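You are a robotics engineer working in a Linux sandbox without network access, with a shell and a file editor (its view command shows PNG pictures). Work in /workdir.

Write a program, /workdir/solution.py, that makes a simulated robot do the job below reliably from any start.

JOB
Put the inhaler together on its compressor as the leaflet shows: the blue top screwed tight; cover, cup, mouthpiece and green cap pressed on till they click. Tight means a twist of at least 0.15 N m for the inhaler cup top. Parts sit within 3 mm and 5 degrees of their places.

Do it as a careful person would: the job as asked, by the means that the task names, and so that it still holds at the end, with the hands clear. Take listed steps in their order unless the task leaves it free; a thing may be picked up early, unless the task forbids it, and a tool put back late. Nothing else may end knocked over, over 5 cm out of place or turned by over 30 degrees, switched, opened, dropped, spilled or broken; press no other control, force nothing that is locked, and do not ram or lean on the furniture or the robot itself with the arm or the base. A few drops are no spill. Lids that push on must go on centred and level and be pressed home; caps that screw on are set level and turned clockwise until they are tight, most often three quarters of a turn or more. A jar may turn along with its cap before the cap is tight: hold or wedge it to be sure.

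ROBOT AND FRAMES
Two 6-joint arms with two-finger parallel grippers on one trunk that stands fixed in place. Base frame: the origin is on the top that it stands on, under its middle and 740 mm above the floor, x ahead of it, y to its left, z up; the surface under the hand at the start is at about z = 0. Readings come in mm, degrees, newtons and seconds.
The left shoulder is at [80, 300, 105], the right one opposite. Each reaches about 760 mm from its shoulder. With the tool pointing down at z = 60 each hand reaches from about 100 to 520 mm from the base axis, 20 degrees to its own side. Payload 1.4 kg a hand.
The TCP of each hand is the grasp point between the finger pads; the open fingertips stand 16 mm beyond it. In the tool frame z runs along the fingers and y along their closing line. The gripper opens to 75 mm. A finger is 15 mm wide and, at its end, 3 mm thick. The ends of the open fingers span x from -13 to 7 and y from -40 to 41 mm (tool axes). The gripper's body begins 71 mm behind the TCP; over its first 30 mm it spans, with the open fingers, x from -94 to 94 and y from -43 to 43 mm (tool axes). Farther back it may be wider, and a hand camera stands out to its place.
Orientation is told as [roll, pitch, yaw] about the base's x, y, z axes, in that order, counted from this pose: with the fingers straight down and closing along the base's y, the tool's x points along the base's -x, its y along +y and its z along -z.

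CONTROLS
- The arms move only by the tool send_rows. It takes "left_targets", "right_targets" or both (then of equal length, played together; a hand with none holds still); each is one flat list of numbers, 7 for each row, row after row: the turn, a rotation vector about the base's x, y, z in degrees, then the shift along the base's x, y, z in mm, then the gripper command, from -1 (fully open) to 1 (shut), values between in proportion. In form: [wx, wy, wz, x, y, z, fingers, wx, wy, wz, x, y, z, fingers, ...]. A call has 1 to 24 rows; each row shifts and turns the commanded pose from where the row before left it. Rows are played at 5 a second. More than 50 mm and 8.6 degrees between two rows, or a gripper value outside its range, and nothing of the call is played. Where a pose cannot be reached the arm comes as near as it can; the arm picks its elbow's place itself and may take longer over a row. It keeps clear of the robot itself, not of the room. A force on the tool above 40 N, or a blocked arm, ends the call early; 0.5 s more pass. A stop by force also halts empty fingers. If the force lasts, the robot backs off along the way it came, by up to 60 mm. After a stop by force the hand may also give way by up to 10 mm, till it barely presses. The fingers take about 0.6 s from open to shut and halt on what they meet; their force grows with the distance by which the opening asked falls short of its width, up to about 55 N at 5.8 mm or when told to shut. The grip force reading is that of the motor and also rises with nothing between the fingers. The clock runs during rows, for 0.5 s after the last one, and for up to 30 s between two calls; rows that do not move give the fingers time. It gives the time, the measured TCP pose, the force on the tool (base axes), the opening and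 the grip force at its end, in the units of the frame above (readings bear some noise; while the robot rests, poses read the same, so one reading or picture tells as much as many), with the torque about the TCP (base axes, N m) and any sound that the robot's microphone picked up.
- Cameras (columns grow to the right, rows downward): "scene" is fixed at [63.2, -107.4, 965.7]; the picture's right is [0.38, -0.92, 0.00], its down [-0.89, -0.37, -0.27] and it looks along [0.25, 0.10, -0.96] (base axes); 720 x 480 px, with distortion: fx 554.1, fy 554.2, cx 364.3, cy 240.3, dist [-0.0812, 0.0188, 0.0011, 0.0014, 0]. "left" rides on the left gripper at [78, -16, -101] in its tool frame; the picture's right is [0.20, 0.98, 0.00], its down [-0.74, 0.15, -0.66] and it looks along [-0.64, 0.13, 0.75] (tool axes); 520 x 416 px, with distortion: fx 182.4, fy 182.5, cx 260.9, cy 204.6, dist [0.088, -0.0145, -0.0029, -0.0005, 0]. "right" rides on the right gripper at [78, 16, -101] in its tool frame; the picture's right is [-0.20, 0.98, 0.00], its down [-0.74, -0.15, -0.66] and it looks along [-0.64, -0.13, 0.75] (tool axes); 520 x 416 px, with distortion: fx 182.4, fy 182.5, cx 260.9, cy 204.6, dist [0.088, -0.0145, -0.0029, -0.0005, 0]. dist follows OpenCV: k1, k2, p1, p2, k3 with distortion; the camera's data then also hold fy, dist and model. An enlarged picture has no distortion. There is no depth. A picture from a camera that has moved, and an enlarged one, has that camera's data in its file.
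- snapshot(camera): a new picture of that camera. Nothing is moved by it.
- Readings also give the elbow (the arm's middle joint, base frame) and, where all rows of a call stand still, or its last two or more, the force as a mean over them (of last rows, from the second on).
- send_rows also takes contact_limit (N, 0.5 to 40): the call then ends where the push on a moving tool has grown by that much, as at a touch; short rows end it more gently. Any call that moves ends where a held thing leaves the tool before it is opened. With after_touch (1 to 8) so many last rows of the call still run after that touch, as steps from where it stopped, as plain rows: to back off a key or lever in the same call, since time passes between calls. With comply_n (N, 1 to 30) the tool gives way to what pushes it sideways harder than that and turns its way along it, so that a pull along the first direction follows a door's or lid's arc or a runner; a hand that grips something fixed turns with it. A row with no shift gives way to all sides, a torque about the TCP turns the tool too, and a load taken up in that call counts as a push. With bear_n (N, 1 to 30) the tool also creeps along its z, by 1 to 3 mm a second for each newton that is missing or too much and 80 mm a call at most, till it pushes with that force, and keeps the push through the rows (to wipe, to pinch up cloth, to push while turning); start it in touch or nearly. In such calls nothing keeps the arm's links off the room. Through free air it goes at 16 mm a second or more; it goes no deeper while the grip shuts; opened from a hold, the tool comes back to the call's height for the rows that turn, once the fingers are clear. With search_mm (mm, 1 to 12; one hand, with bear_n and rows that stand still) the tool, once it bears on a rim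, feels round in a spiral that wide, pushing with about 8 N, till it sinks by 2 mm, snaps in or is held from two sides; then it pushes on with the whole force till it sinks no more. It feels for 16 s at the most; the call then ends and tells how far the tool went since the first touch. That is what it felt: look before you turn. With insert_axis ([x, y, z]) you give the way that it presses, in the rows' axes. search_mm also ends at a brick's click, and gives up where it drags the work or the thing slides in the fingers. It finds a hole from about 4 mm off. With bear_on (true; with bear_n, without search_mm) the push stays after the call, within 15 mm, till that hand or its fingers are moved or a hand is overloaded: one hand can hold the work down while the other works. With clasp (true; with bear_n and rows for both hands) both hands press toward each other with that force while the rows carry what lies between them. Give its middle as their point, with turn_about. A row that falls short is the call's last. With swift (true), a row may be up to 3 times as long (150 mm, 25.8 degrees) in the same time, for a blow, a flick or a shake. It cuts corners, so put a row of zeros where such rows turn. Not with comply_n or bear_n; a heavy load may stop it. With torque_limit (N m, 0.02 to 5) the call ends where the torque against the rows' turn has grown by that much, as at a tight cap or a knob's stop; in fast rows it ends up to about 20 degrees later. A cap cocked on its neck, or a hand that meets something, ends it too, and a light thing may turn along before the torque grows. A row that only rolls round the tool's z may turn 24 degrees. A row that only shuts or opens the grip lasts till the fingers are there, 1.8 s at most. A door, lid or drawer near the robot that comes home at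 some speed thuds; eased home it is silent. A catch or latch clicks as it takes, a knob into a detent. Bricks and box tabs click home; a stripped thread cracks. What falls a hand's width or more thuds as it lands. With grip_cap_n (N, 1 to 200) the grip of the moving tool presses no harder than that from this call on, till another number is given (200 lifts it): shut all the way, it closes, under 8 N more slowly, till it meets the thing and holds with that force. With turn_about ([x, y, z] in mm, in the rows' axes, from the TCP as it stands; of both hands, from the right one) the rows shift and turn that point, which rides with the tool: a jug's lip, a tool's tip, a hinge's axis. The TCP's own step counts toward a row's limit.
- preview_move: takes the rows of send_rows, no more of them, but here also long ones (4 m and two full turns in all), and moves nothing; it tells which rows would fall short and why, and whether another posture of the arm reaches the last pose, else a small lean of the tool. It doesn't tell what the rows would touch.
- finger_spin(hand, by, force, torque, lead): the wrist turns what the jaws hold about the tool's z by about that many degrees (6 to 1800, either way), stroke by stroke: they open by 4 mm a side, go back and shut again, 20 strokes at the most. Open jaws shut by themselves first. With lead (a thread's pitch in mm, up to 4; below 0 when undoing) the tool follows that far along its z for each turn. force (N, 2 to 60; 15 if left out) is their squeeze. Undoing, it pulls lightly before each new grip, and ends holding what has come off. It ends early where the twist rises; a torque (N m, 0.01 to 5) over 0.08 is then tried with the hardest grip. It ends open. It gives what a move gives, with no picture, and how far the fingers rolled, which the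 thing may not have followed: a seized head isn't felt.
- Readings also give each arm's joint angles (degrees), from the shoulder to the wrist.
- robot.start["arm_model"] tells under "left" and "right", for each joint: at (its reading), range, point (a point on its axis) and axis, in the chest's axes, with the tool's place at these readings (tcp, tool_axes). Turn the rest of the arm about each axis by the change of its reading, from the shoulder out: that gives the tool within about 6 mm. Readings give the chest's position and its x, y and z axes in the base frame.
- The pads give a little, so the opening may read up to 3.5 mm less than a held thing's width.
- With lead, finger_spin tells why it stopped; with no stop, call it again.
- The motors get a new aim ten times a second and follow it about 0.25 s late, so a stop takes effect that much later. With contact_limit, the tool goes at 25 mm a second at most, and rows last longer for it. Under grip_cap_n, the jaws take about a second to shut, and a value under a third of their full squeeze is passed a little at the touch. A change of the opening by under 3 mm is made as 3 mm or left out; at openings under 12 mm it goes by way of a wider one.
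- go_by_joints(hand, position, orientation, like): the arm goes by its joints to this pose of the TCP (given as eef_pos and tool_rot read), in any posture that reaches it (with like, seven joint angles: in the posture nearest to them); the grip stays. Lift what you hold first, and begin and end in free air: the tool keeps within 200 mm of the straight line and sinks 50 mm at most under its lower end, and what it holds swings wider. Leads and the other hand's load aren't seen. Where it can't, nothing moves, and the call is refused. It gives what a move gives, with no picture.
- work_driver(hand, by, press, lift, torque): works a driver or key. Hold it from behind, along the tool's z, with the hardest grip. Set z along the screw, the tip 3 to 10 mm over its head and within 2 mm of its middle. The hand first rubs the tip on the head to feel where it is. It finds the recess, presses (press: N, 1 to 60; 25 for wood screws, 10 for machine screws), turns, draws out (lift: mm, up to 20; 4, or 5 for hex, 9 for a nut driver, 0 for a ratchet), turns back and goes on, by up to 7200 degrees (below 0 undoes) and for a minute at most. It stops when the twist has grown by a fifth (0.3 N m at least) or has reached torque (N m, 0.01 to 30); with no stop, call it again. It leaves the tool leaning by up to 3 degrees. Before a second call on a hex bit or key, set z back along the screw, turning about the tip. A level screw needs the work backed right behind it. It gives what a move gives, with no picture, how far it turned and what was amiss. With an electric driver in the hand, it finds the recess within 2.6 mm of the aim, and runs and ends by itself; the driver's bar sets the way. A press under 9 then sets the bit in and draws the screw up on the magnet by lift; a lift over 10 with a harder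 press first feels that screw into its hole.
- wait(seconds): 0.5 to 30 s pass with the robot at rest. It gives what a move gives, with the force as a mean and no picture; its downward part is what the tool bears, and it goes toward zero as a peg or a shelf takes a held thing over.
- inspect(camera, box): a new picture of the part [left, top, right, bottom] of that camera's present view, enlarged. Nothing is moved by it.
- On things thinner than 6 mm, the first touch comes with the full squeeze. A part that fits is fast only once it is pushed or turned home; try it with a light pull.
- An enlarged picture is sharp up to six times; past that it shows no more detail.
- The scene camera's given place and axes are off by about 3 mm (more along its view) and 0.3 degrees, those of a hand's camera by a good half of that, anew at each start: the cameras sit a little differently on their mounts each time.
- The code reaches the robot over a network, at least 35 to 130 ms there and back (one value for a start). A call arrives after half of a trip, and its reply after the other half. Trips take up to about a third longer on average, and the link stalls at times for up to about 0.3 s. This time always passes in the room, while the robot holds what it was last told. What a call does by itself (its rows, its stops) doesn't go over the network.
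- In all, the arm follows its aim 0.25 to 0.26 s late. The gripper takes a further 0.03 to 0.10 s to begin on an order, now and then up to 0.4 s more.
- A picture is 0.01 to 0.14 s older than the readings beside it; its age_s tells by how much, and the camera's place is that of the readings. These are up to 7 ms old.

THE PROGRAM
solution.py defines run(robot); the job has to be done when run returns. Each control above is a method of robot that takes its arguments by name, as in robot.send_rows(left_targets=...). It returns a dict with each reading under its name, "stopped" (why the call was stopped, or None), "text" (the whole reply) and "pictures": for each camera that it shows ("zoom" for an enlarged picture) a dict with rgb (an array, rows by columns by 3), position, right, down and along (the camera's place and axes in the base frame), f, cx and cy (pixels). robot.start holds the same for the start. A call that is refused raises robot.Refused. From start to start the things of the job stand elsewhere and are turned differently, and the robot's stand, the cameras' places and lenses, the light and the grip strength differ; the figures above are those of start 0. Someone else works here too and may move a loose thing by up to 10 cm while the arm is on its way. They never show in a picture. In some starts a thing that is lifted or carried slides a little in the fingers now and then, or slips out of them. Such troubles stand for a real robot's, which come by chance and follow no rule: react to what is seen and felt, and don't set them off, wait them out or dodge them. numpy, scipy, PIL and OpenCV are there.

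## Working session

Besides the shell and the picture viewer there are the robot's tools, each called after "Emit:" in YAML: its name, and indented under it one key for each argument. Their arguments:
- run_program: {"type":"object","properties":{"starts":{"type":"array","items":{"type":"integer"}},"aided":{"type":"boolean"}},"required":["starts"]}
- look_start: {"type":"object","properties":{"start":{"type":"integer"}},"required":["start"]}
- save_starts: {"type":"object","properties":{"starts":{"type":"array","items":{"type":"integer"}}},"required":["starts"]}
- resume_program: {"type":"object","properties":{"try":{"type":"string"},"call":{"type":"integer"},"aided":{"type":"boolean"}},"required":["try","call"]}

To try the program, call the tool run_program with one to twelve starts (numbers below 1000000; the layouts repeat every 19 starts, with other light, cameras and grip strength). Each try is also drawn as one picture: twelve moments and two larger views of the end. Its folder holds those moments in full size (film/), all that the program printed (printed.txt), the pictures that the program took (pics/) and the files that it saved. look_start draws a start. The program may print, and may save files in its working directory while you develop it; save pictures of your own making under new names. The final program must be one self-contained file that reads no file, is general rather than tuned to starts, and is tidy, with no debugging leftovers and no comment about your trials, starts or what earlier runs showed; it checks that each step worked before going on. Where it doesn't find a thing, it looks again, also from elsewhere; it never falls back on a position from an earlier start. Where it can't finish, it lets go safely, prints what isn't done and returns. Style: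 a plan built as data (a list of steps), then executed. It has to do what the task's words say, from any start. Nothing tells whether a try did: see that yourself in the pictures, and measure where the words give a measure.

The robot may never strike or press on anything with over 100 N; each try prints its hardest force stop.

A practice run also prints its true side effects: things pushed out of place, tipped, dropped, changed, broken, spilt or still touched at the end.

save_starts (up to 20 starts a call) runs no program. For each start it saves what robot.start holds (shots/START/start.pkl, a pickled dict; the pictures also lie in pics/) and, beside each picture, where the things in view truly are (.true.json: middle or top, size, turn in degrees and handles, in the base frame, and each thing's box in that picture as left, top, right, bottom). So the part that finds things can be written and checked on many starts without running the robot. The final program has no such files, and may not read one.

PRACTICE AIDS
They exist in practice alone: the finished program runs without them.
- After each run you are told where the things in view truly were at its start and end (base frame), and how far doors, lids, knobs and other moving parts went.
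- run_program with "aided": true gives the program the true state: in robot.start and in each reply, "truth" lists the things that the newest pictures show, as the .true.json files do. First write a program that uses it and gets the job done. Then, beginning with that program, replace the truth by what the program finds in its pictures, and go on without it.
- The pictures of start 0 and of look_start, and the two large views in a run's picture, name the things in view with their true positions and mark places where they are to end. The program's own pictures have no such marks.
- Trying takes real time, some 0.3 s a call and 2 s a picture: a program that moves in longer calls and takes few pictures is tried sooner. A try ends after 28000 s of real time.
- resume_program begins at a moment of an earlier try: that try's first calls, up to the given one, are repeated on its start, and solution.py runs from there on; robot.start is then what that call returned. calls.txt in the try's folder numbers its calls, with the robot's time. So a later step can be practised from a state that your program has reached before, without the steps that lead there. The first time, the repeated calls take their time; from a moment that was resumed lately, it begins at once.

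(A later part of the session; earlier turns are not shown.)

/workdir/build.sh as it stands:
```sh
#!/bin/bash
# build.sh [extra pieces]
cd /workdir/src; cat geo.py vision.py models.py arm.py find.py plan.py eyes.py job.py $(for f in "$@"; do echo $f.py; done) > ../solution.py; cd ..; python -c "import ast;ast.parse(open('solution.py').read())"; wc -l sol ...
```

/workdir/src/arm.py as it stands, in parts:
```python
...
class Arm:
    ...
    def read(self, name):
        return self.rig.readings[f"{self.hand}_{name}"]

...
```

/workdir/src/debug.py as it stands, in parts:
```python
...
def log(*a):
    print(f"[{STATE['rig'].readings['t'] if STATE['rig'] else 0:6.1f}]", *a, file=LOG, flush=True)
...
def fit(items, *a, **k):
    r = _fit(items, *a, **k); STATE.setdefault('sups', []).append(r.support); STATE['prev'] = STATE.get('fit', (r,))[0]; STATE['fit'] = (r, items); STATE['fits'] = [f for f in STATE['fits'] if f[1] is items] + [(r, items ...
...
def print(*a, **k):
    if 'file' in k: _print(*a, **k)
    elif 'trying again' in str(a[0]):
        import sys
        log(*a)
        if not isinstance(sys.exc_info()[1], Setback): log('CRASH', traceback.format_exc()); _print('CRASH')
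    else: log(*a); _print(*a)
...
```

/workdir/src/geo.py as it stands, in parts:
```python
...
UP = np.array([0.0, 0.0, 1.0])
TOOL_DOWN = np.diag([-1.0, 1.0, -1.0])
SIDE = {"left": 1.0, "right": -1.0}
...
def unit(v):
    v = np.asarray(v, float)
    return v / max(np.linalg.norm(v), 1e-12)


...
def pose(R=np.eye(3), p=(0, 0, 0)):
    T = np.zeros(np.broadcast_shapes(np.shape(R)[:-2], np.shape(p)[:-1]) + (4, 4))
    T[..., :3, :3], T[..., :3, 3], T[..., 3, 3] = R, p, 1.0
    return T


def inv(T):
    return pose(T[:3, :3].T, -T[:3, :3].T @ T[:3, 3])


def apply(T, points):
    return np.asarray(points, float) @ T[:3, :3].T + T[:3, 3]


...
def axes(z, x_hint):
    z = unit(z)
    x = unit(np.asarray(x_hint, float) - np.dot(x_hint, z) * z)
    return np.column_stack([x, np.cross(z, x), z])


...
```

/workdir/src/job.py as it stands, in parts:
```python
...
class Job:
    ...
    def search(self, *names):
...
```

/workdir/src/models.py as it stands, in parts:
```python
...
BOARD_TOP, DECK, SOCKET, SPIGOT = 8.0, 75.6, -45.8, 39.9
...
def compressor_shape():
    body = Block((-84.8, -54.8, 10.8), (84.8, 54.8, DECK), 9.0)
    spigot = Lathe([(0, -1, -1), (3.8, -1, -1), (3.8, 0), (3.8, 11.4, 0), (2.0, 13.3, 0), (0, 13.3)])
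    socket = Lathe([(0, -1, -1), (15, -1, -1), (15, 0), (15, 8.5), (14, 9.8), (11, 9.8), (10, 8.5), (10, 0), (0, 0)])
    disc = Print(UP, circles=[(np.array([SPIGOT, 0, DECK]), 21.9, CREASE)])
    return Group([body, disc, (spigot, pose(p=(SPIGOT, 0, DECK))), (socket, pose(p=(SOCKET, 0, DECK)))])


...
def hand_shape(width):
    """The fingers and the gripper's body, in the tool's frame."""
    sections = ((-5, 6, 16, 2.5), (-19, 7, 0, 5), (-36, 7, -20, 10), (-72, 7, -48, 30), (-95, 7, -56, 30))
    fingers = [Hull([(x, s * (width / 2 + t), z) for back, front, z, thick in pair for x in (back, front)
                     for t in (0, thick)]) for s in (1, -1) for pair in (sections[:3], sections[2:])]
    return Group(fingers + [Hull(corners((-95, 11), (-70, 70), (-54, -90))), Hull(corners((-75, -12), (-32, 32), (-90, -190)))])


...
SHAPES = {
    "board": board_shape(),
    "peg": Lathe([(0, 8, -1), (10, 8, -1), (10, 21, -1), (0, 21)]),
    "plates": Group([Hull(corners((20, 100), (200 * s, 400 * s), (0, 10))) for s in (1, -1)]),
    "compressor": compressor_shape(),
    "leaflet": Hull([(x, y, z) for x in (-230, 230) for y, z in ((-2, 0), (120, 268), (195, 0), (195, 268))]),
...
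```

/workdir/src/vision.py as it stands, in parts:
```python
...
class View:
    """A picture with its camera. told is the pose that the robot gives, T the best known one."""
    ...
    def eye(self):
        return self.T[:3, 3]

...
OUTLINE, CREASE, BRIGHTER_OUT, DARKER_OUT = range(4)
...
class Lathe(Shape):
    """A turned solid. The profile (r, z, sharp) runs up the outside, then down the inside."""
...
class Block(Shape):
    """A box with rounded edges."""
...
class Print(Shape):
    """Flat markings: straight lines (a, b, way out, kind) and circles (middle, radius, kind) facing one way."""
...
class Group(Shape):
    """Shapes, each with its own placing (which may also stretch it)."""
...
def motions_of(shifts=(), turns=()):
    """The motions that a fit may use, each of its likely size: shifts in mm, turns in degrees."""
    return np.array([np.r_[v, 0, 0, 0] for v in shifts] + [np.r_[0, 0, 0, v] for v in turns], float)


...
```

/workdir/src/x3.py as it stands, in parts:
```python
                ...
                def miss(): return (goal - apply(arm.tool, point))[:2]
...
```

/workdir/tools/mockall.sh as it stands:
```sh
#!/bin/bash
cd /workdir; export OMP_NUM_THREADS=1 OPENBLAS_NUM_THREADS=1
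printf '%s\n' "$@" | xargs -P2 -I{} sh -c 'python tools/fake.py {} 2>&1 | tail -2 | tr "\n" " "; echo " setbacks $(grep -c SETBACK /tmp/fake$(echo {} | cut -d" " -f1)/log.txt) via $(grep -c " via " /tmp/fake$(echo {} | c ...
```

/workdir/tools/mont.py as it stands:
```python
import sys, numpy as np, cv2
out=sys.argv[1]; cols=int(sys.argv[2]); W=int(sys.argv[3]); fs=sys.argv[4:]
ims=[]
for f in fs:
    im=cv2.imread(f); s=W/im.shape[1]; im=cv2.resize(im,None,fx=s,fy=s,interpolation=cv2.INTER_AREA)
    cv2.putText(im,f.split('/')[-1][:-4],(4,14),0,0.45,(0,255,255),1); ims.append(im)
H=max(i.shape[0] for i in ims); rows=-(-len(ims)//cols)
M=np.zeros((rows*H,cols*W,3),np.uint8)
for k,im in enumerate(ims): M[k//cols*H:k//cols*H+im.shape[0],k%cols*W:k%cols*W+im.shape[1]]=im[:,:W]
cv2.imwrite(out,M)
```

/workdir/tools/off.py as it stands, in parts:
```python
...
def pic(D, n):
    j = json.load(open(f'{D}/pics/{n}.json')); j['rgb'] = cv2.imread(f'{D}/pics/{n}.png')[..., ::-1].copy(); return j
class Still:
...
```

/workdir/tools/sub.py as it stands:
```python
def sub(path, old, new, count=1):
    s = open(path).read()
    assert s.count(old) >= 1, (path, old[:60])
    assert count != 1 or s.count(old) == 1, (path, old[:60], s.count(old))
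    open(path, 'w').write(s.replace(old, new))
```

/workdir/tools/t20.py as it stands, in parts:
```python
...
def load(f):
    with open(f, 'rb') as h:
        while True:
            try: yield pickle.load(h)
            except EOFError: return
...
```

```bash
cd /workdir && D=runs/026_start53; awk -F'[][]' '$2+0>120 && $2+0<141' $D/log.txt | cut -c1-190; grep -n "compressor " $D/log.txt | head -3 | cut -c1-200; awk -F'[][]' '$2+0>239 && $2+0<290' $D/log.txt | grep -v -E " wide | close |grip" | cut -c1-150 | head -20
```

```text
[ 128.6]   wide l ok sup 0.49 n 121 [ 2.5 -1.   6.5] [-0.4  0.4 -1. ] err [ 1.1 -0.6  0.  -1.8  2.6 -3.5 -4.4 -9.4 -1.7] ov027
[ 128.6]   grip filter sup 0.47/0.47/0.47 n 46 [-1.3  1.7 -0.4] [-0.3 -0.2  0.1] op 17.6 9.7 
[ 128.6]   close l ok sup 0.52 n 213 [0.3 0.5 0.9] [ 0.2  0.4 -0.2] err [  1.   -0.8   0.3  -2.2   2.6  -3.5  -5.2 -10.3  -2.9] ov028 ov029
[ 128.6] seat filter miss [-1.5  1.7 64.1] tilt 1.1  ERR 0.6 -0.1 -1.3 truetilt 179
[ 135.0]   trim [-0.1 -0.2 -1. ] F [-0.8 -0.3  0.1]
[ 135.0]   wide l ok sup 0.78 n 96 [-0.4 -0.7  0. ] [-0.   0.1  0. ] err [  1.   -0.9   0.3  -2.2   2.6  -3.5  -5.2 -10.1  -3. ] ov030
[ 135.0]   grip filter sup 0.52/0.53/0.53 n 91 [-0.   0.   0.1] [ 0.1  0.1 -0.2] op 17.6 10.2 
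[ 135.0]   close l ok sup 0.65 n 178 [-1.9  1.9 -0.1] [-0.1 -0.   0.4] err [  1.2  -0.9  -0.2  -1.7   2.6  -3.6  -3.7 -10.1  -4.9] ov031 ov032
[ 135.0] seat filter miss [ 0.6 -1.1 15.4] tilt 0.7  ERR 2.9 -0.1 -1.0 truetilt 179
[ 140.3]   trim [-0.1 -0.1  1.2] F [-1.2  0.1  0.1]
[ 140.3]   wide l ok sup 0.77 n 96 [-0.1 -1.8  0.3] [-0.  -0.1 -0.2] err [  1.2  -0.9  -0.1  -1.7   2.6  -3.6  -3.9 -10.1  -4.6] ov033
[ 140.3]   grip filter sup 0.49/0.51/0.51 n 91 [ 0. -0. -0.] [ 0.1  0.  -0.2] op 17.6 9.9 
[ 140.3]   close l ok sup 0.65 n 178 [-1.4  1.6  0.1] [-0.1 -0.  -0.2] err [  1.3  -0.9  -0.3  -1.5   2.8  -3.5  -3.3 -10.4  -5.3] ov034 ov035
[ 140.3] seat filter miss [ 0.2 -1.  15.7] tilt 1.0  ERR 4.1 -0.2 -0.7 truetilt 179
1:[  14.4] compressor [341.9  56.3   0. ] -90.4 ov001 compressor true [339.0, 60.0, 49.0] yaw -90.0 tilt 0 z [8.0, 89.0]
[ 239.3]   trim [-0.3 -0.3  0.8] F [-0.6 -0.4 -0.8]
[ 239.3] seat filter miss [ 2.2 -0.5 15.2] tilt 0.5  ERR 4.3 -0.1 -0.2 truetilt 179
[ 242.2]   push dip [ 2.9 -0.9  1.9] F [-1.3  0.7  1. ] op 17.6
[ 244.6]   push line [ 1.8 -1.8  1.6] F [ 3.3 -1.4  0.3] op 17.6
[ 248.3] onseat filter 0.63 [ 1.  -0.4 -0.7] tilt 0.6 yaw -105.2 0s ov072 filter true [339.0, 106.0, 87.0] yaw -95.0 tilt 180 z [76.0, 98.0] 
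[ 248.3] DONE filter real 341
[ 248.3] plan cover left final w 37.0 alpha 10 h 22 q [ -7  21 101  52  91  29] [ 34  16  92  67  81 -35] 1.5s
[ 256.3]  recognise cover 0.66 [407.9 312.6  21.2] tilt 0 dir -44 0.4s ov074 cover true [404.0, 318.0, 21.0] yaw -65.0 tilt 0 z [8.0, 34.0]
[ 264.1]   atpick [ 0.3 -0.4  1.7] F [-0.5  0.1 -0.2]
[ 269.1] plan cover left final w 37.0 alpha 11 h 23 q [-6 21 96 57 92 28] [ 34  14  94  65  81 -36] 3.6s
[ 281.5] seat cover miss [-1.5  3.6 34.1] tilt 0.4  ERR 0.7 0.2 -1.4 truetilt 1
[ 288.5]   trim [-0.  -0.3  0.9] F [-0.5  0.5 -0.2]
[ 288.5] seat cover miss [-1.7  0.5 28.4] tilt 0.5  ERR 0.6 -0.1 -1.0 truetilt 1
```

```bash
cd /workdir && D=runs/026_start53; python tools/mont.py /tmp/m.jpg 2 780 $D/ov031.jpg $D/ov032.jpg $D/ov028.jpg $D/ov029.jpg
```

```text
(no output)
```

View /tmp/m.jpg

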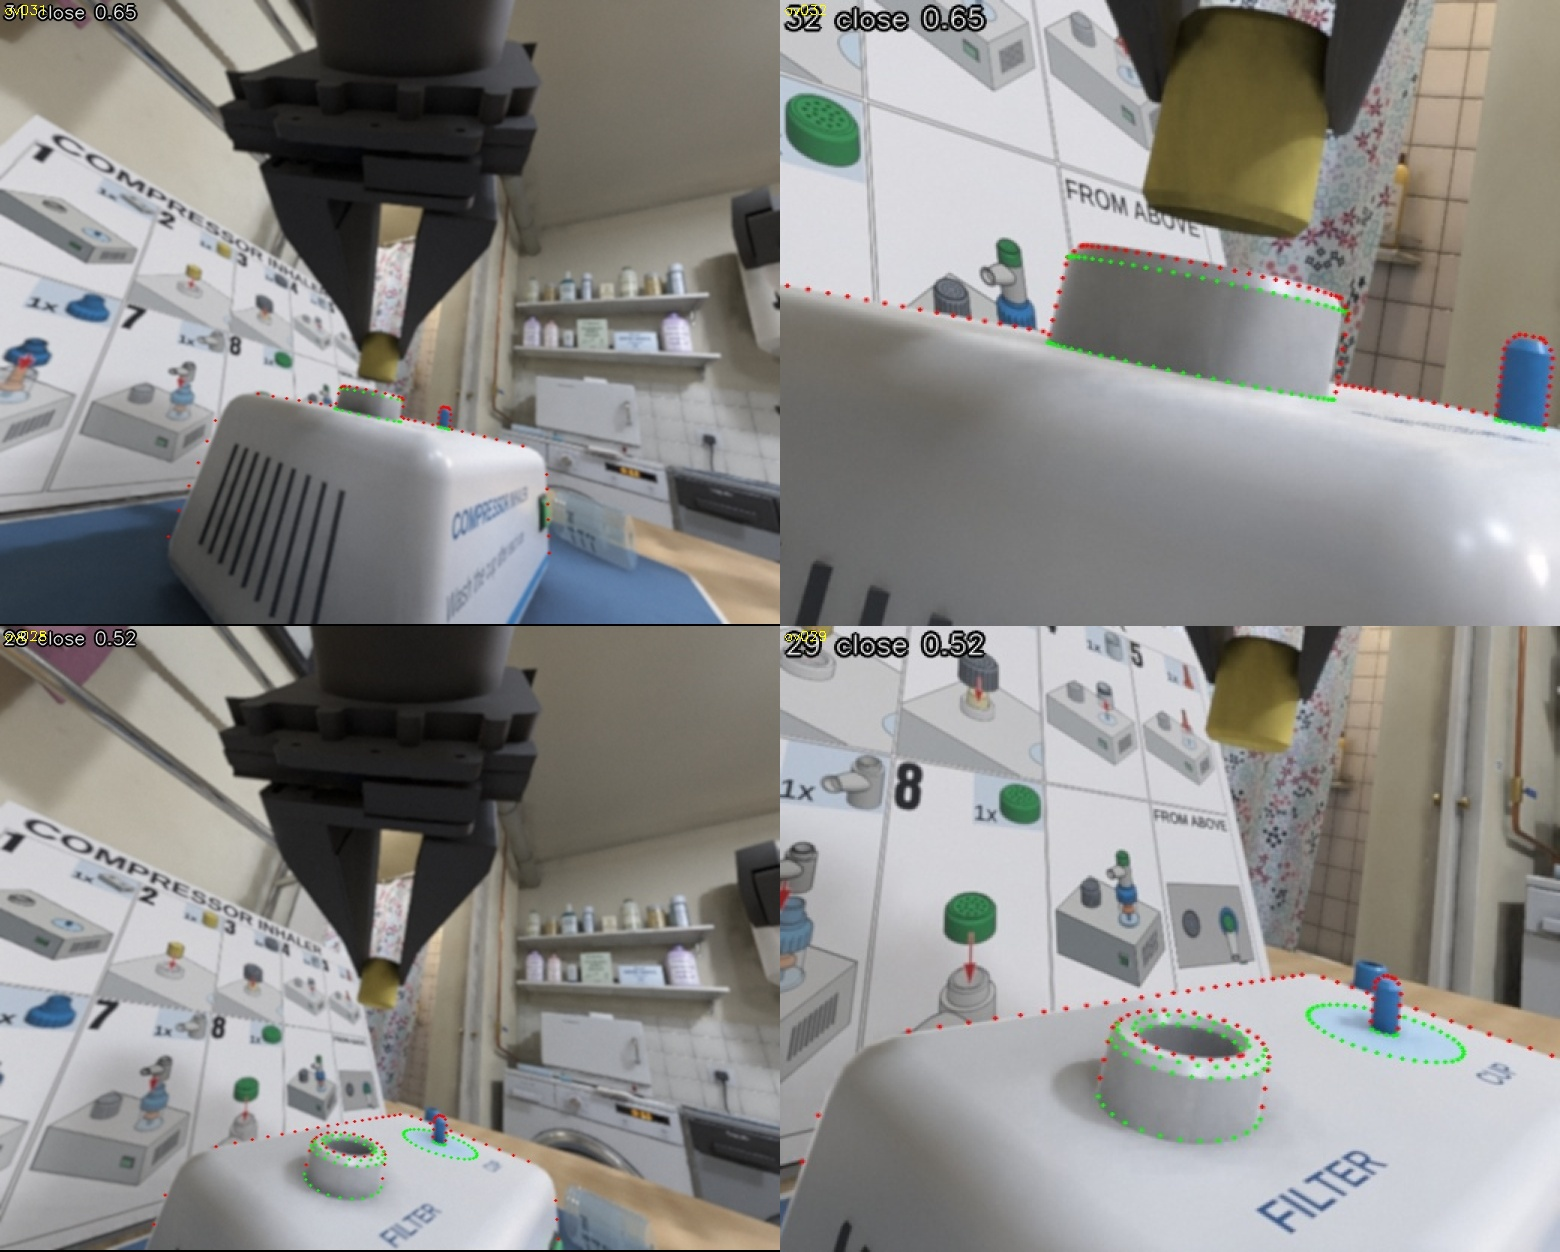

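```bash
cd /workdir && cat > tools/t31.py <<'E'
import re, glob, collections, numpy as np
rows = collections.defaultdict(list)
for f in sorted(glob.glob('runs/02[2-9]_start*/log.txt')):
    alpha = None; above = False; last = {}
    for l in open(f):
        m = re.search(r'plan (\w+) \w+ final.*alpha (\d+)', l)
        if m: alpha = int(m[2])
        if ' close ' in l: above = False
        if ' above ' in l and ' ok ' in l: above = True
        m = re.search(r'seat (\w+) miss.*ERR (\S+) (\S+) (\S+)', l)
        if m: last[m[1], alpha] = (float(m[2]), float(m[3]), float(m[4]), above, f[5:16])
    for (n, a), v in last.items(): rows[n, min(a // 25, 3) * 25 if n != 'filter' else a // 10 * 10, v[3]].append(v)
for k in sorted(rows):
    v = np.array([r[:3] for r in rows[k]]); print(k, len(v), 'mean', v.mean(0).round(1), 'sd', v.std(0).round(1), 'ahead', sorted(v[:, 0].tolist())[::max(1, len(v) - 1)])
E
python tools/t31.py
```

```text
Traceback (most recent call last):
  File "/workdir/tools/t31.py", line 12, in <module>
    for (n, a), v in last.items(): rows[n, min(a // 25, 3) * 25 if n != 'filter' else a // 10 * 10, v[3]].append(v)
                                                                                      ~~^^~~~
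TypeError: unsupported operand type(s) for //: 'NoneType' and 'int'
```

```bash
cd /workdir && sed -i 's/alpha = None; above/alpha = 0; above/' tools/t31.py && python tools/t31.py
```

```text
('cap', 25, False) 27 mean [ 0.6  0.3 -0.8] sd [0.7 0.7 1.6] ahead [-0.7, 2.3]
('cap', 50, False) 5 mean [-0.5 -0.4  0.1] sd [1.8 0.9 0.3] ahead [-2.1, 3.0]
('cone', 25, False) 33 mean [ 1.1  0.1 -2.1] sd [0.9 0.7 0.6] ahead [-0.8, 2.7]
('cone', 25, True) 4 mean [ 0.5 -0.4 -1.8] sd [0.6 0.3 0.5] ahead [-0.2, 1.4]
('cone', 50, False) 1 mean [ 2.   0.6 -2.4] sd [0. 0. 0.] ahead [2.0]
('cone', 50, True) 1 mean [-0.5 -0.1 -2.4] sd [0. 0. 0.] ahead [-0.5]
('cover', 0, False) 23 mean [ 0.1  0.2 -0.9] sd [0.6 0.4 0.3] ahead [-0.9, 1.2]
('cover', 0, True) 1 mean [-0.4  0.5 -0.7] sd [0. 0. 0.] ahead [-0.4]
('cover', 25, False) 12 mean [-0.4 -0.2 -0.8] sd [0.6 0.3 0.3] ahead [-1.5, 0.6]
('cover', 50, False) 2 mean [-0.5  0.4 -1.2] sd [0.6 0.2 0. ] ahead [-1.2, 0.1]
('cup', 25, False) 1 mean [ 0.3 -0.6  1.3] sd [0. 0. 0.] ahead [0.3]
('cup', 50, False) 25 mean [ 0.2  0.1 -0.5] sd [0.9 0.6 0.3] ahead [-1.0, 2.0]
('cup', 50, True) 12 mean [-0.3  0.   0.2] sd [0.6 0.5 0.8] ahead [-1.6, 0.6]
('cup', 75, False) 2 mean [ 0.3  0.5 -0.4] sd [0.8 0.3 0.3] ahead [-0.5, 1.1]
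('filter', 0, False) 4 mean [ 0.4  0.1 -1.2] sd [0.3 0.4 0.7] ahead [0.0, 0.9]
('filter', 10, False) 8 mean [ 0.1  0.  -1.4] sd [0.5 0.6 0.4] ahead [-0.7, 0.9]
('filter', 20, False) 13 mean [ 0.3 -0.1 -1.1] sd [0.6 0.3 0.3] ahead [-0.7, 1.1]
('filter', 20, True) 2 mean [ 0.2 -0.2 -0.8] sd [0.  0.  0.2] ahead [0.1, 0.2]
('filter', 30, True) 1 mean [ 0.  -0.2 -1. ] sd [0. 0. 0.] ahead [0.0]
('filter', 60, False) 6 mean [ 2.  -0.2 -0.7] sd [1.3 0.3 0.3] ahead [0.5, 4.3]
('filter', 70, False) 7 mean [ 2.8  0.3 -0.8] sd [0.9 1.1 0.6] ahead [1.7, 4.2]
('mouthpiece', 0, True) 1 mean [0.4 0.5 0.2] sd [0. 0. 0.] ahead [0.4]
('mouthpiece', 25, False) 3 mean [1.1 0.2 0.1] sd [0.7 0.6 0.1] ahead [0.2, 1.7]
('mouthpiece', 50, False) 7 mean [-3.5 -0.9 -0.1] sd [5.8 2.5 0.4] ahead [-17.3, 0.7]
('mouthpiece', 50, True) 19 mean [ 0.1 -0.1  0. ] sd [0.5 0.5 0.4] ahead [-1.0, 0.8]
('mouthpiece', 75, False) 1 mean [-24.   22.4   0.1] sd [0. 0. 0.] ahead [-24.0]
('mouthpiece', 75, True) 6 mean [-0.4 -0.2  0.4] sd [0.4 0.8 0.3] ahead [-1.2, 0.2]
('top', 0, False) 1 mean [-1.4  0.  -0.6] sd [0. 0. 0.] ahead [-1.4]
('top', 25, False) 17 mean [ 0.1  0.  -1.2] sd [0.3 0.4 0.3] ahead [-0.4, 0.8]
('top', 50, False) 17 mean [ 0.3 -0.1 -1. ] sd [0.6 0.5 0.3] ahead [-0.8, 1.4]
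('top', 50, True) 1 mean [ 0.9  0.2 -0.4] sd [0. 0. 0.] ahead [0.9]
```

```bash
cd /workdir && grep -n -E "snapshot|inspect" runs/026_start53/calls.txt | sed -n 22,30p | cut -c1-160; cat runs/026_start53/pics/$(ls runs/026_start53/pics | grep left.json | sed -n 5p) | tr -d ' \n' | cut -c1-400
```

```text
38:38 66.3 s inspect
43:43 74.8 s inspect
47:47 93.7 s snapshot
48:48 93.8 s inspect
54:54 103.4 s snapshot
55:55 103.6 s inspect
60:60 111.3 s inspect
64:64 128.6 s snapshot
65:65 128.9 s inspect
{"position":[251.2,217.7,125.9],"right":[0.7903,0.5498,-0.2705],"down":[0.0333,0.4023,0.9149],"along":[0.6118,-0.7321,0.2997],"f":182.4,"cx":260.9,"cy":204.6,"fy":182.5,"dist":[0.088,-0.0145,-0.0029,-0.0005,0],"model":"radial","age_s":0.037}
```

```bash
cd /workdir && cat > tools/t32.py <<'E'
exec(open('/workdir/tools/off.py').read())
def shape_of(r=15.0, body=(84.8, 54.8), top=9.8):
    body = Block((-body[0], -body[1], 10.8), (*body, DECK), 9.0)
    spigot = Lathe([(0, -1, -1), (3.8, -1, -1), (3.8, 0), (3.8, 11.4, 0), (2.0, 13.3, 0), (0, 13.3)])
    socket = Lathe([(0, -1, -1), (r, -1, -1), (r, 0), (r, top - 1.3), (r - 1, top), (11, top), (10, top - 1.3), (10, 0), (0, 0)])
    disc = Print(UP, circles=[(np.array([SPIGOT, 0, DECK]), 21.9, CREASE)])
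    return Group([body, disc, (spigot, pose(p=(SPIGOT, 0, DECK))), (socket, pose(p=(SOCKET, 0, DECK)))])
variants = {k: shape_of(*k) for k in [(15.0,), (15.2,), (15.4,), (15.6,), (15.3, (84.8, 54.8), 10.1)]}
out = []
for D in sorted(glob.glob('runs/02[4-9]_start*')):
    calls = [(int(l.split()[0]), float(l.split()[1]), l.split()[3]) for l in open(f'{D}/calls.txt') if re.match(r'\d+ [\d.]+ s', l)]
    last = None
    for l in open(f'{D}/log.txt'):
        m = re.search(r'plan filter \w+ final.*alpha (\d+)', l)
        if m: alpha = int(m[1])
        m = re.search(r'\[\s*([\d.]+)\]\s+close (\w) ok.* err \[(.*?)\]', l)
        if m: close = (float(m[1]), {'l': 'left', 'r': 'right'}[m[2]], np.array(m[3].split(), float))
        m = re.search(r'seat filter miss.*ERR (\S+)', l)
        if m: last = (close, alpha, float(m[1]))
    if not last: continue
    (t, hand, err), alpha, ERR = last
    n = next(c for c, tc, k in calls if k == 'snapshot' and abs(tc - t) < 0.35 and os.path.exists(f'{D}/pics/{c:03d}_{hand}.png'))
    job = Job(Still(D)); arm = job.rig.arms[hand]; arm.error = err; mount = job.eyes.mounts[hand]
    st = open(f'{D}/log.txt').read(); C = pickle.load(open(f'{D}/world.pkl', 'rb'))['compressor']
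    views = [View(pic(D, f'{n:03d}_{hand}')), View(pic(D, f'{n + 1:03d}_zoom'))]
    mount = inv(pose(Rotation.from_euler('xyz', json.load(open(f'{D}/start.json'))[f'{hand}_tool_rot'], degrees=True).as_matrix() @ TOOL_DOWN, json.load(open(f'{D}/start.json'))[f'{hand}_eef_pos'])) @ View(pic(D, f'000_{hand}')).told if os.path.exists(f'{D}/start.json') else pose(axes((-0.64, 0.13 * SIDE[hand], 0.75), (0.2 * SIDE[hand], 0.98, 0)), (78, -16 * SIDE[hand], -101))
    arm.told = views[0].told @ inv(mount)
    for v in views: v.T = arm.tool @ mount; v.screens = [(hand_shape(18), arm.tool), (SHAPES['filter'], pose(p=apply(C, (SOCKET, 0, DECK + 14))))]
    seat = apply(C, (SOCKET, 0, DECK + 10)); ahead = unit((seat - views[0].eye) * (1, 1, 0)); res = []
    for k, s in variants.items():
        r = fit([(v, s, C, 1.0) for v in views], motions_of(np.eye(3) * 2.5, np.eye(3) * 1.0), seat, searches=3)
        res.append(((apply(r.move, seat) - seat) @ ahead, r.support))
    res = np.array(res); out.append((alpha, ERR, *(ERR - res[:, 0]), *res[:, 1]))
    print(D[5:], alpha, ERR, (ERR - res[:, 0]).round(1), res[:, 1].round(3), flush=True)
out = np.array(out)
for sel in (out[:, 0] < 50, out[:, 0] >= 50): print(out[sel].mean(0).round(3).tolist())
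E
python tools/t32.py
```

```text
Traceback (most recent call last):
  File "/workdir/tools/t32.py", line 22, in <module>
    n = next(c for c, tc, k in calls if k == 'snapshot' and abs(tc - t) < 0.35 and os.path.exists(f'{D}/pics/{c:03d}_{hand}.png'))
StopIteration
```

```bash
cd /workdir && ls runs/024_start31 | grep -v ^ov | head; ls runs/024_start31/pics | wc -l; sed -i 's/abs(tc - t) < 0.35 and os.path.exists(f.{D}\/pics\/{c:03d}_{hand}.png.))/abs(tc - t) < 0.8 and os.path.exists(f"{D}\/pics\/{c:03d}_{hand}.png"))/' tools/t32.py; sed -i 's/^    (t, hand, err), alpha, ERR = last/    (t, hand, err), alpha, ERR = last\n    if not glob.glob(f"{D}\/pics\/0*_zoom.png"): continue/' tools/t32.py; python tools/t32.py
```

```text
calls.txt
film
film.png
log.txt
pics
printed.txt
solution.py
trace.txt
world.pkl
362Traceback (most recent call last):
  File "/workdir/tools/t32.py", line 23, in <module>
    n = next(c for c, tc, k in calls if k == 'snapshot' and abs(tc - t) < 0.8 and os.path.exists(f"{D}/pics/{c:03d}_{hand}.png"))
StopIteration
```

```bash
cd /workdir && grep -m3 -n " close " runs/024_start31/log.txt | cut -c1-60; sed -n 38,50p runs/024_start31/calls.txt; ls runs/024_start31/pics | sed -n 28,50p | tr '\n' ' '
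```

```text
18:[  77.3]   close l ok sup 0.54 n 186 [0.9 0.4 1.5] [-0.2 
23:[  83.1]   close l ok sup 0.57 n 205 [-0.4 -0.5  0.4] [-0
28:[  93.5]   close l ok sup 0.59 n 204 [-0.9 -0.8 -0.2] [ 0
38 78.5 s inspect
39 78.8 s inspect
40 81.5 s send_rows
41 83.1 s send_rows
42 83.2 s snapshot
43 83.4 s inspect
44 83.7 s inspect
45 85.4 s send_rows
46 87.0 s send_rows
47 88.6 s send_rows
48 90.2 s send_rows
49 91.8 s send_rows
50 93.5 s send_rows
024_left.png 025_zoom.json 025_zoom.png 042_zoom.json 042_zoom.png 048_left.json 048_left.png 049_zoom.json 049_zoom.png 050_zoom.json 050_zoom.png 054_left.json 054_left.png 055_zoom.json 055_zoom.png 056_zoom.json 056_zoom.png 064_left.json 064_left.png 065_zoom.json 065_zoom.png 067_zoom.json 067_zoom.png 
```

```bash
cd /workdir && python - <<'E'
s = open('tools/t32.py').read()
a = s.index("    n = next(c for c"); b = s.index("\n", a)
s = s[:a] + '''    files = sorted(os.path.basename(f)[:-4] for f in glob.glob(f'{D}/pics/*.png') if '/000_' not in f)
    n = next((int(f[:3]) for f, (c, tc, k) in zip(files, [c for c in calls if c[2] in ('snapshot', 'inspect')]) if abs(tc - t) < 0.5 and f.endswith(hand)), None)
    if n is None: print(D, 'skip'); continue''' + s[b:]
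open('tools/t32.py', 'w').write(s)
E
python tools/t32.py
```

```text
024_start31 66 1.5 [6.9 7.1 4.8 4.7 2.3] [0.57 0.57 0.57 0.58 0.64]
024_start32 20 -0.1 [ 0.  -0.2 -0.4 -0.5 -0.2] [0.84 0.8  0.73 0.72 0.76]
024_start35 20 0.6 [ 0.3 -0.  -0.3 -0.3 -0.2] [0.81 0.79 0.68 0.66 0.72]
024_start36 9 0.3 [-0.2 -0.8 -1.2 -1.1 -1.2] [0.8  0.77 0.67 0.61 0.72]
024_start37 10 0.9 [0.7 0.5 0.5 0.2 0.5] [0.83 0.8  0.72 0.69 0.74]
024_start40 20 -0.7 [ 0.2 -0.1 -0.4 -0.3 -0.2] [0.85 0.79 0.72 0.7  0.75]
024_start42 10 -0.6 [ 0.5  0.1  0.  -0.2 -0. ] [0.83 0.8  0.68 0.67 0.7 ]Traceback (most recent call last):
  File "/workdir/tools/t32.py", line 28, in <module>
    views = [View(pic(D, f'{n:03d}_{hand}')), View(pic(D, f'{n + 1:03d}_zoom'))]
                                                   ~~~^^^^^^^^^^^^^^^^^^^^^^^^
  File "<string>", line 7, in pic
FileNotFoundError: [Errno 2] No such file or directory: 'runs/024_start43/pics/052_zoom.json'
```

```bash
cd /workdir && python - <<'E'
s = open('tools/t32.py').read()
s = s.replace("[(15.0,), (15.2,), (15.4,), (15.6,), (15.3, (84.8, 54.8), 10.1)]", "[(15.0,), (14.8,), (15.0, (84.8, 54.8), 10.1), (15.0, (84.8, 54.8), 10.4), (15.0, (84.0, 54.0), 9.8), (15.0, (85.5, 55.5), 9.8)]")
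s = s.replace("View(pic(D, f'{n + 1:03d}_zoom'))]", "View(pic(D, files[files.index(f'{n:03d}_{hand}') + 1]))]")
s = s.replace("    (t, hand, err), alpha, ERR = last\n", "    (t, hand, err), alpha, ERR = last\n    if alpha < 50 and len(out) > 6: continue\n").replace("runs/02[4-9]_start*", "runs/02[2-9]_start*")
open('tools/t32.py', 'w').write(s)
E
python tools/t32.py
```

```text
Traceback (most recent call last):
  File "/workdir/tools/t32.py", line 19, in <module>
    if m: last = (close, alpha, float(m[1]))
                         ^^^^^
NameError: name 'alpha' is not defined
```

```bash
cd /workdir && sed -i 's/^out = \[\]/out = []; alpha = 0/' tools/t32.py && python tools/t32.py
```

```text
022_start22 0 0.0 [ 0.   0.2  0.1  0.1  0.4 -0.3] [0.77 0.74 0.78 0.79 0.69 0.74]
022_start26 60 0.5 [6.6 6.3 3.1 0.1 6.3 6.7] [0.68 0.65 0.71 0.76 0.68 0.66]
022_start29 60 0.6 [ 0.3  0.5  0.4  0.4  0.8 -0.1] [0.86 0.77 0.87 0.88 0.82 0.78]
022_start30 60 0.9 [0.5 1.1 0.5 0.5 0.7 0.4] [0.75 0.7  0.77 0.78 0.7  0.71]
022_start38 70 3.6 [1.1 1.4 0.9 0.8 1.  0.7] [0.75 0.76 0.75 0.74 0.74 0.77]
023_start22 20 0.4 [-0.3 -0.1 -0.2 -0.2  0.1 -0.6] [0.78 0.74 0.78 0.79 0.71 0.72]
023_start26 60 0.8 [0.7 2.6 3.1 0.5 5.4 2.1] [0.7  0.69 0.69 0.76 0.67 0.65]
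023_start31 68 1.5 [6.4 6.5 2.4 0.3 5.7 6.4] [0.57 0.56 0.61 0.69 0.57 0.57]
023_start33 70 2.5 [7.6 7.8 2.9 1.3 7.5 7.6] [0.5  0.5  0.55 0.62 0.49 0.5 ]
023_start34 69 3.1 [6.8 6.8 3.5 0.5 6.9 7.1] [0.58 0.59 0.62 0.68 0.61 0.58]
024_start31 66 1.5 [6.9 7.  1.6 0.9 7.5 7. ] [0.57 0.57 0.63 0.74 0.59 0.57]
runs/024_start57 skip
026_start50 70 1.7 [6.  6.6 2.3 0.1 6.4 6.2] [0.67 0.67 0.71 0.79 0.67 0.66]
026_start52 70 1.9 [1.2 1.7 0.9 0.8 2.1 0.8] [0.66 0.68 0.63 0.65 0.62 0.63]
026_start53 69 4.3 [6.7 6.8 3.9 0.8 6.4 6.6] [0.55 0.55 0.57 0.62 0.56 0.55]
026_start57 70 2.2 [1.5 2.1 0.6 0.8 1.  1.6] [0.72 0.78 0.78 0.74 0.72 0.69]
[10.0, 0.2, -0.104, 0.088, -0.078, -0.053, 0.252, -0.419, 0.776, 0.739, 0.782, 0.787, 0.699, 0.731]
[66.308, 1.931, 4.025, 4.417, 2.012, 0.597, 4.423, 4.076, 0.657, 0.65, 0.684, 0.727, 0.649, 0.641]
```

```bash
cd /workdir && python - <<'E'
s = open('tools/t32.py').read()
s = s.replace("def shape_of(r=15.0, body=(84.8, 54.8), top=9.8):", "def shape_of(top, ch=1.3, sp=13.3, foot=0.0, inner=10.0, r=15.0, body=(84.8, 54.8)):")
s = s.replace("(3.8, 11.4, 0), (2.0, 13.3, 0), (0, 13.3)", "(3.8, sp - 1.9, 0), (2.0, sp, 0), (0, sp)").replace("(r, 0), (r, top - 1.3), (r - 1, top), (11, top), (10, top - 1.3), (10, 0)", "(r, foot), (r, top - ch), (r - 1, top), (inner + 1, top), (inner, top - ch), (inner, 0)")
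a = s.index("[(15.0,), (14.8,)"); b = s.index("]}", a)
s = s[:a] + "[(10.4,), (10.6,), (10.8,), (10.5, 1.0), (10.5, 1.7), (10.5, 1.3, 13.7), (10.5, 1.3, 12.9), (10.5, 1.3, 13.3, 0.4), (10.5, 1.3, 13.3, 0, 9.6)" + s[b:]
open('tools/t32.py', 'w').write(s)
E
python tools/t32.py | tail -2
```

```text
[10.0, 0.2, -0.053, -0.036, -0.021, -0.038, -0.055, -0.048, -0.042, -0.033, -0.094, 0.787, 0.786, 0.787, 0.78, 0.78, 0.786, 0.79, 0.782, 0.756]
[66.308, 1.931, 0.597, 0.036, -0.569, 0.443, 0.552, 0.33, 0.319, 1.756, 0.317, 0.727, 0.733, 0.705, 0.729, 0.73, 0.738, 0.742, 0.693, 0.726]
```

```bash
cd /workdir && python - <<'E'
exec(open('/workdir/tools/sub.py').read())
sub('src/models.py', "(15, 8.5), (14, 9.8), (11, 9.8), (10, 8.5)", "(15, 9.3), (14, 10.6), (11, 10.6), (10, 9.3)")
sub('src/models.py', "(3.8, 11.4, 0), (2.0, 13.3, 0), (0, 13.3)", "(3.8, 11.2, 0), (2.0, 13.1, 0), (0, 13.1)")
E
./build.sh debug && tools/mockall.sh 0 2 7 8 15 17 "12 0.03 1" "13 0.05 2" "5 0.05 3" "9 0.05 4"
```

```text
2404 solution.py
The inhaler is put together. layout 2: 429 s, 195 calls, real 38 s  setbacks 1 via 1
The inhaler is put together. layout 0: 433 s, 208 calls, real 38 s  setbacks 1 via 2
The inhaler is put together. layout 7: 529 s, 236 calls, real 44 s  setbacks 1 via 3
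The inhaler is put together. layout 8: 485 s, 218 calls, real 44 s  setbacks 1 via 2
The inhaler is put together. layout 15: 431 s, 200 calls, real 39 s  setbacks 1 via 1
The inhaler is put together. layout 17: 461 s, 217 calls, real 46 s  setbacks 1 via 3
The inhaler is put together. layout 12: 465 s, 211 calls, real 34 s  setbacks 2 via 1
The inhaler is put together. layout 13: 529 s, 250 calls, real 43 s  setbacks 6 via 2
The inhaler is put together. layout 5: 458 s, 207 calls, real 29 s  setbacks 2 via 0
The inhaler is put together. layout 9: 596 s, 285 calls, real 58 s  setbacks 8 via 2
```

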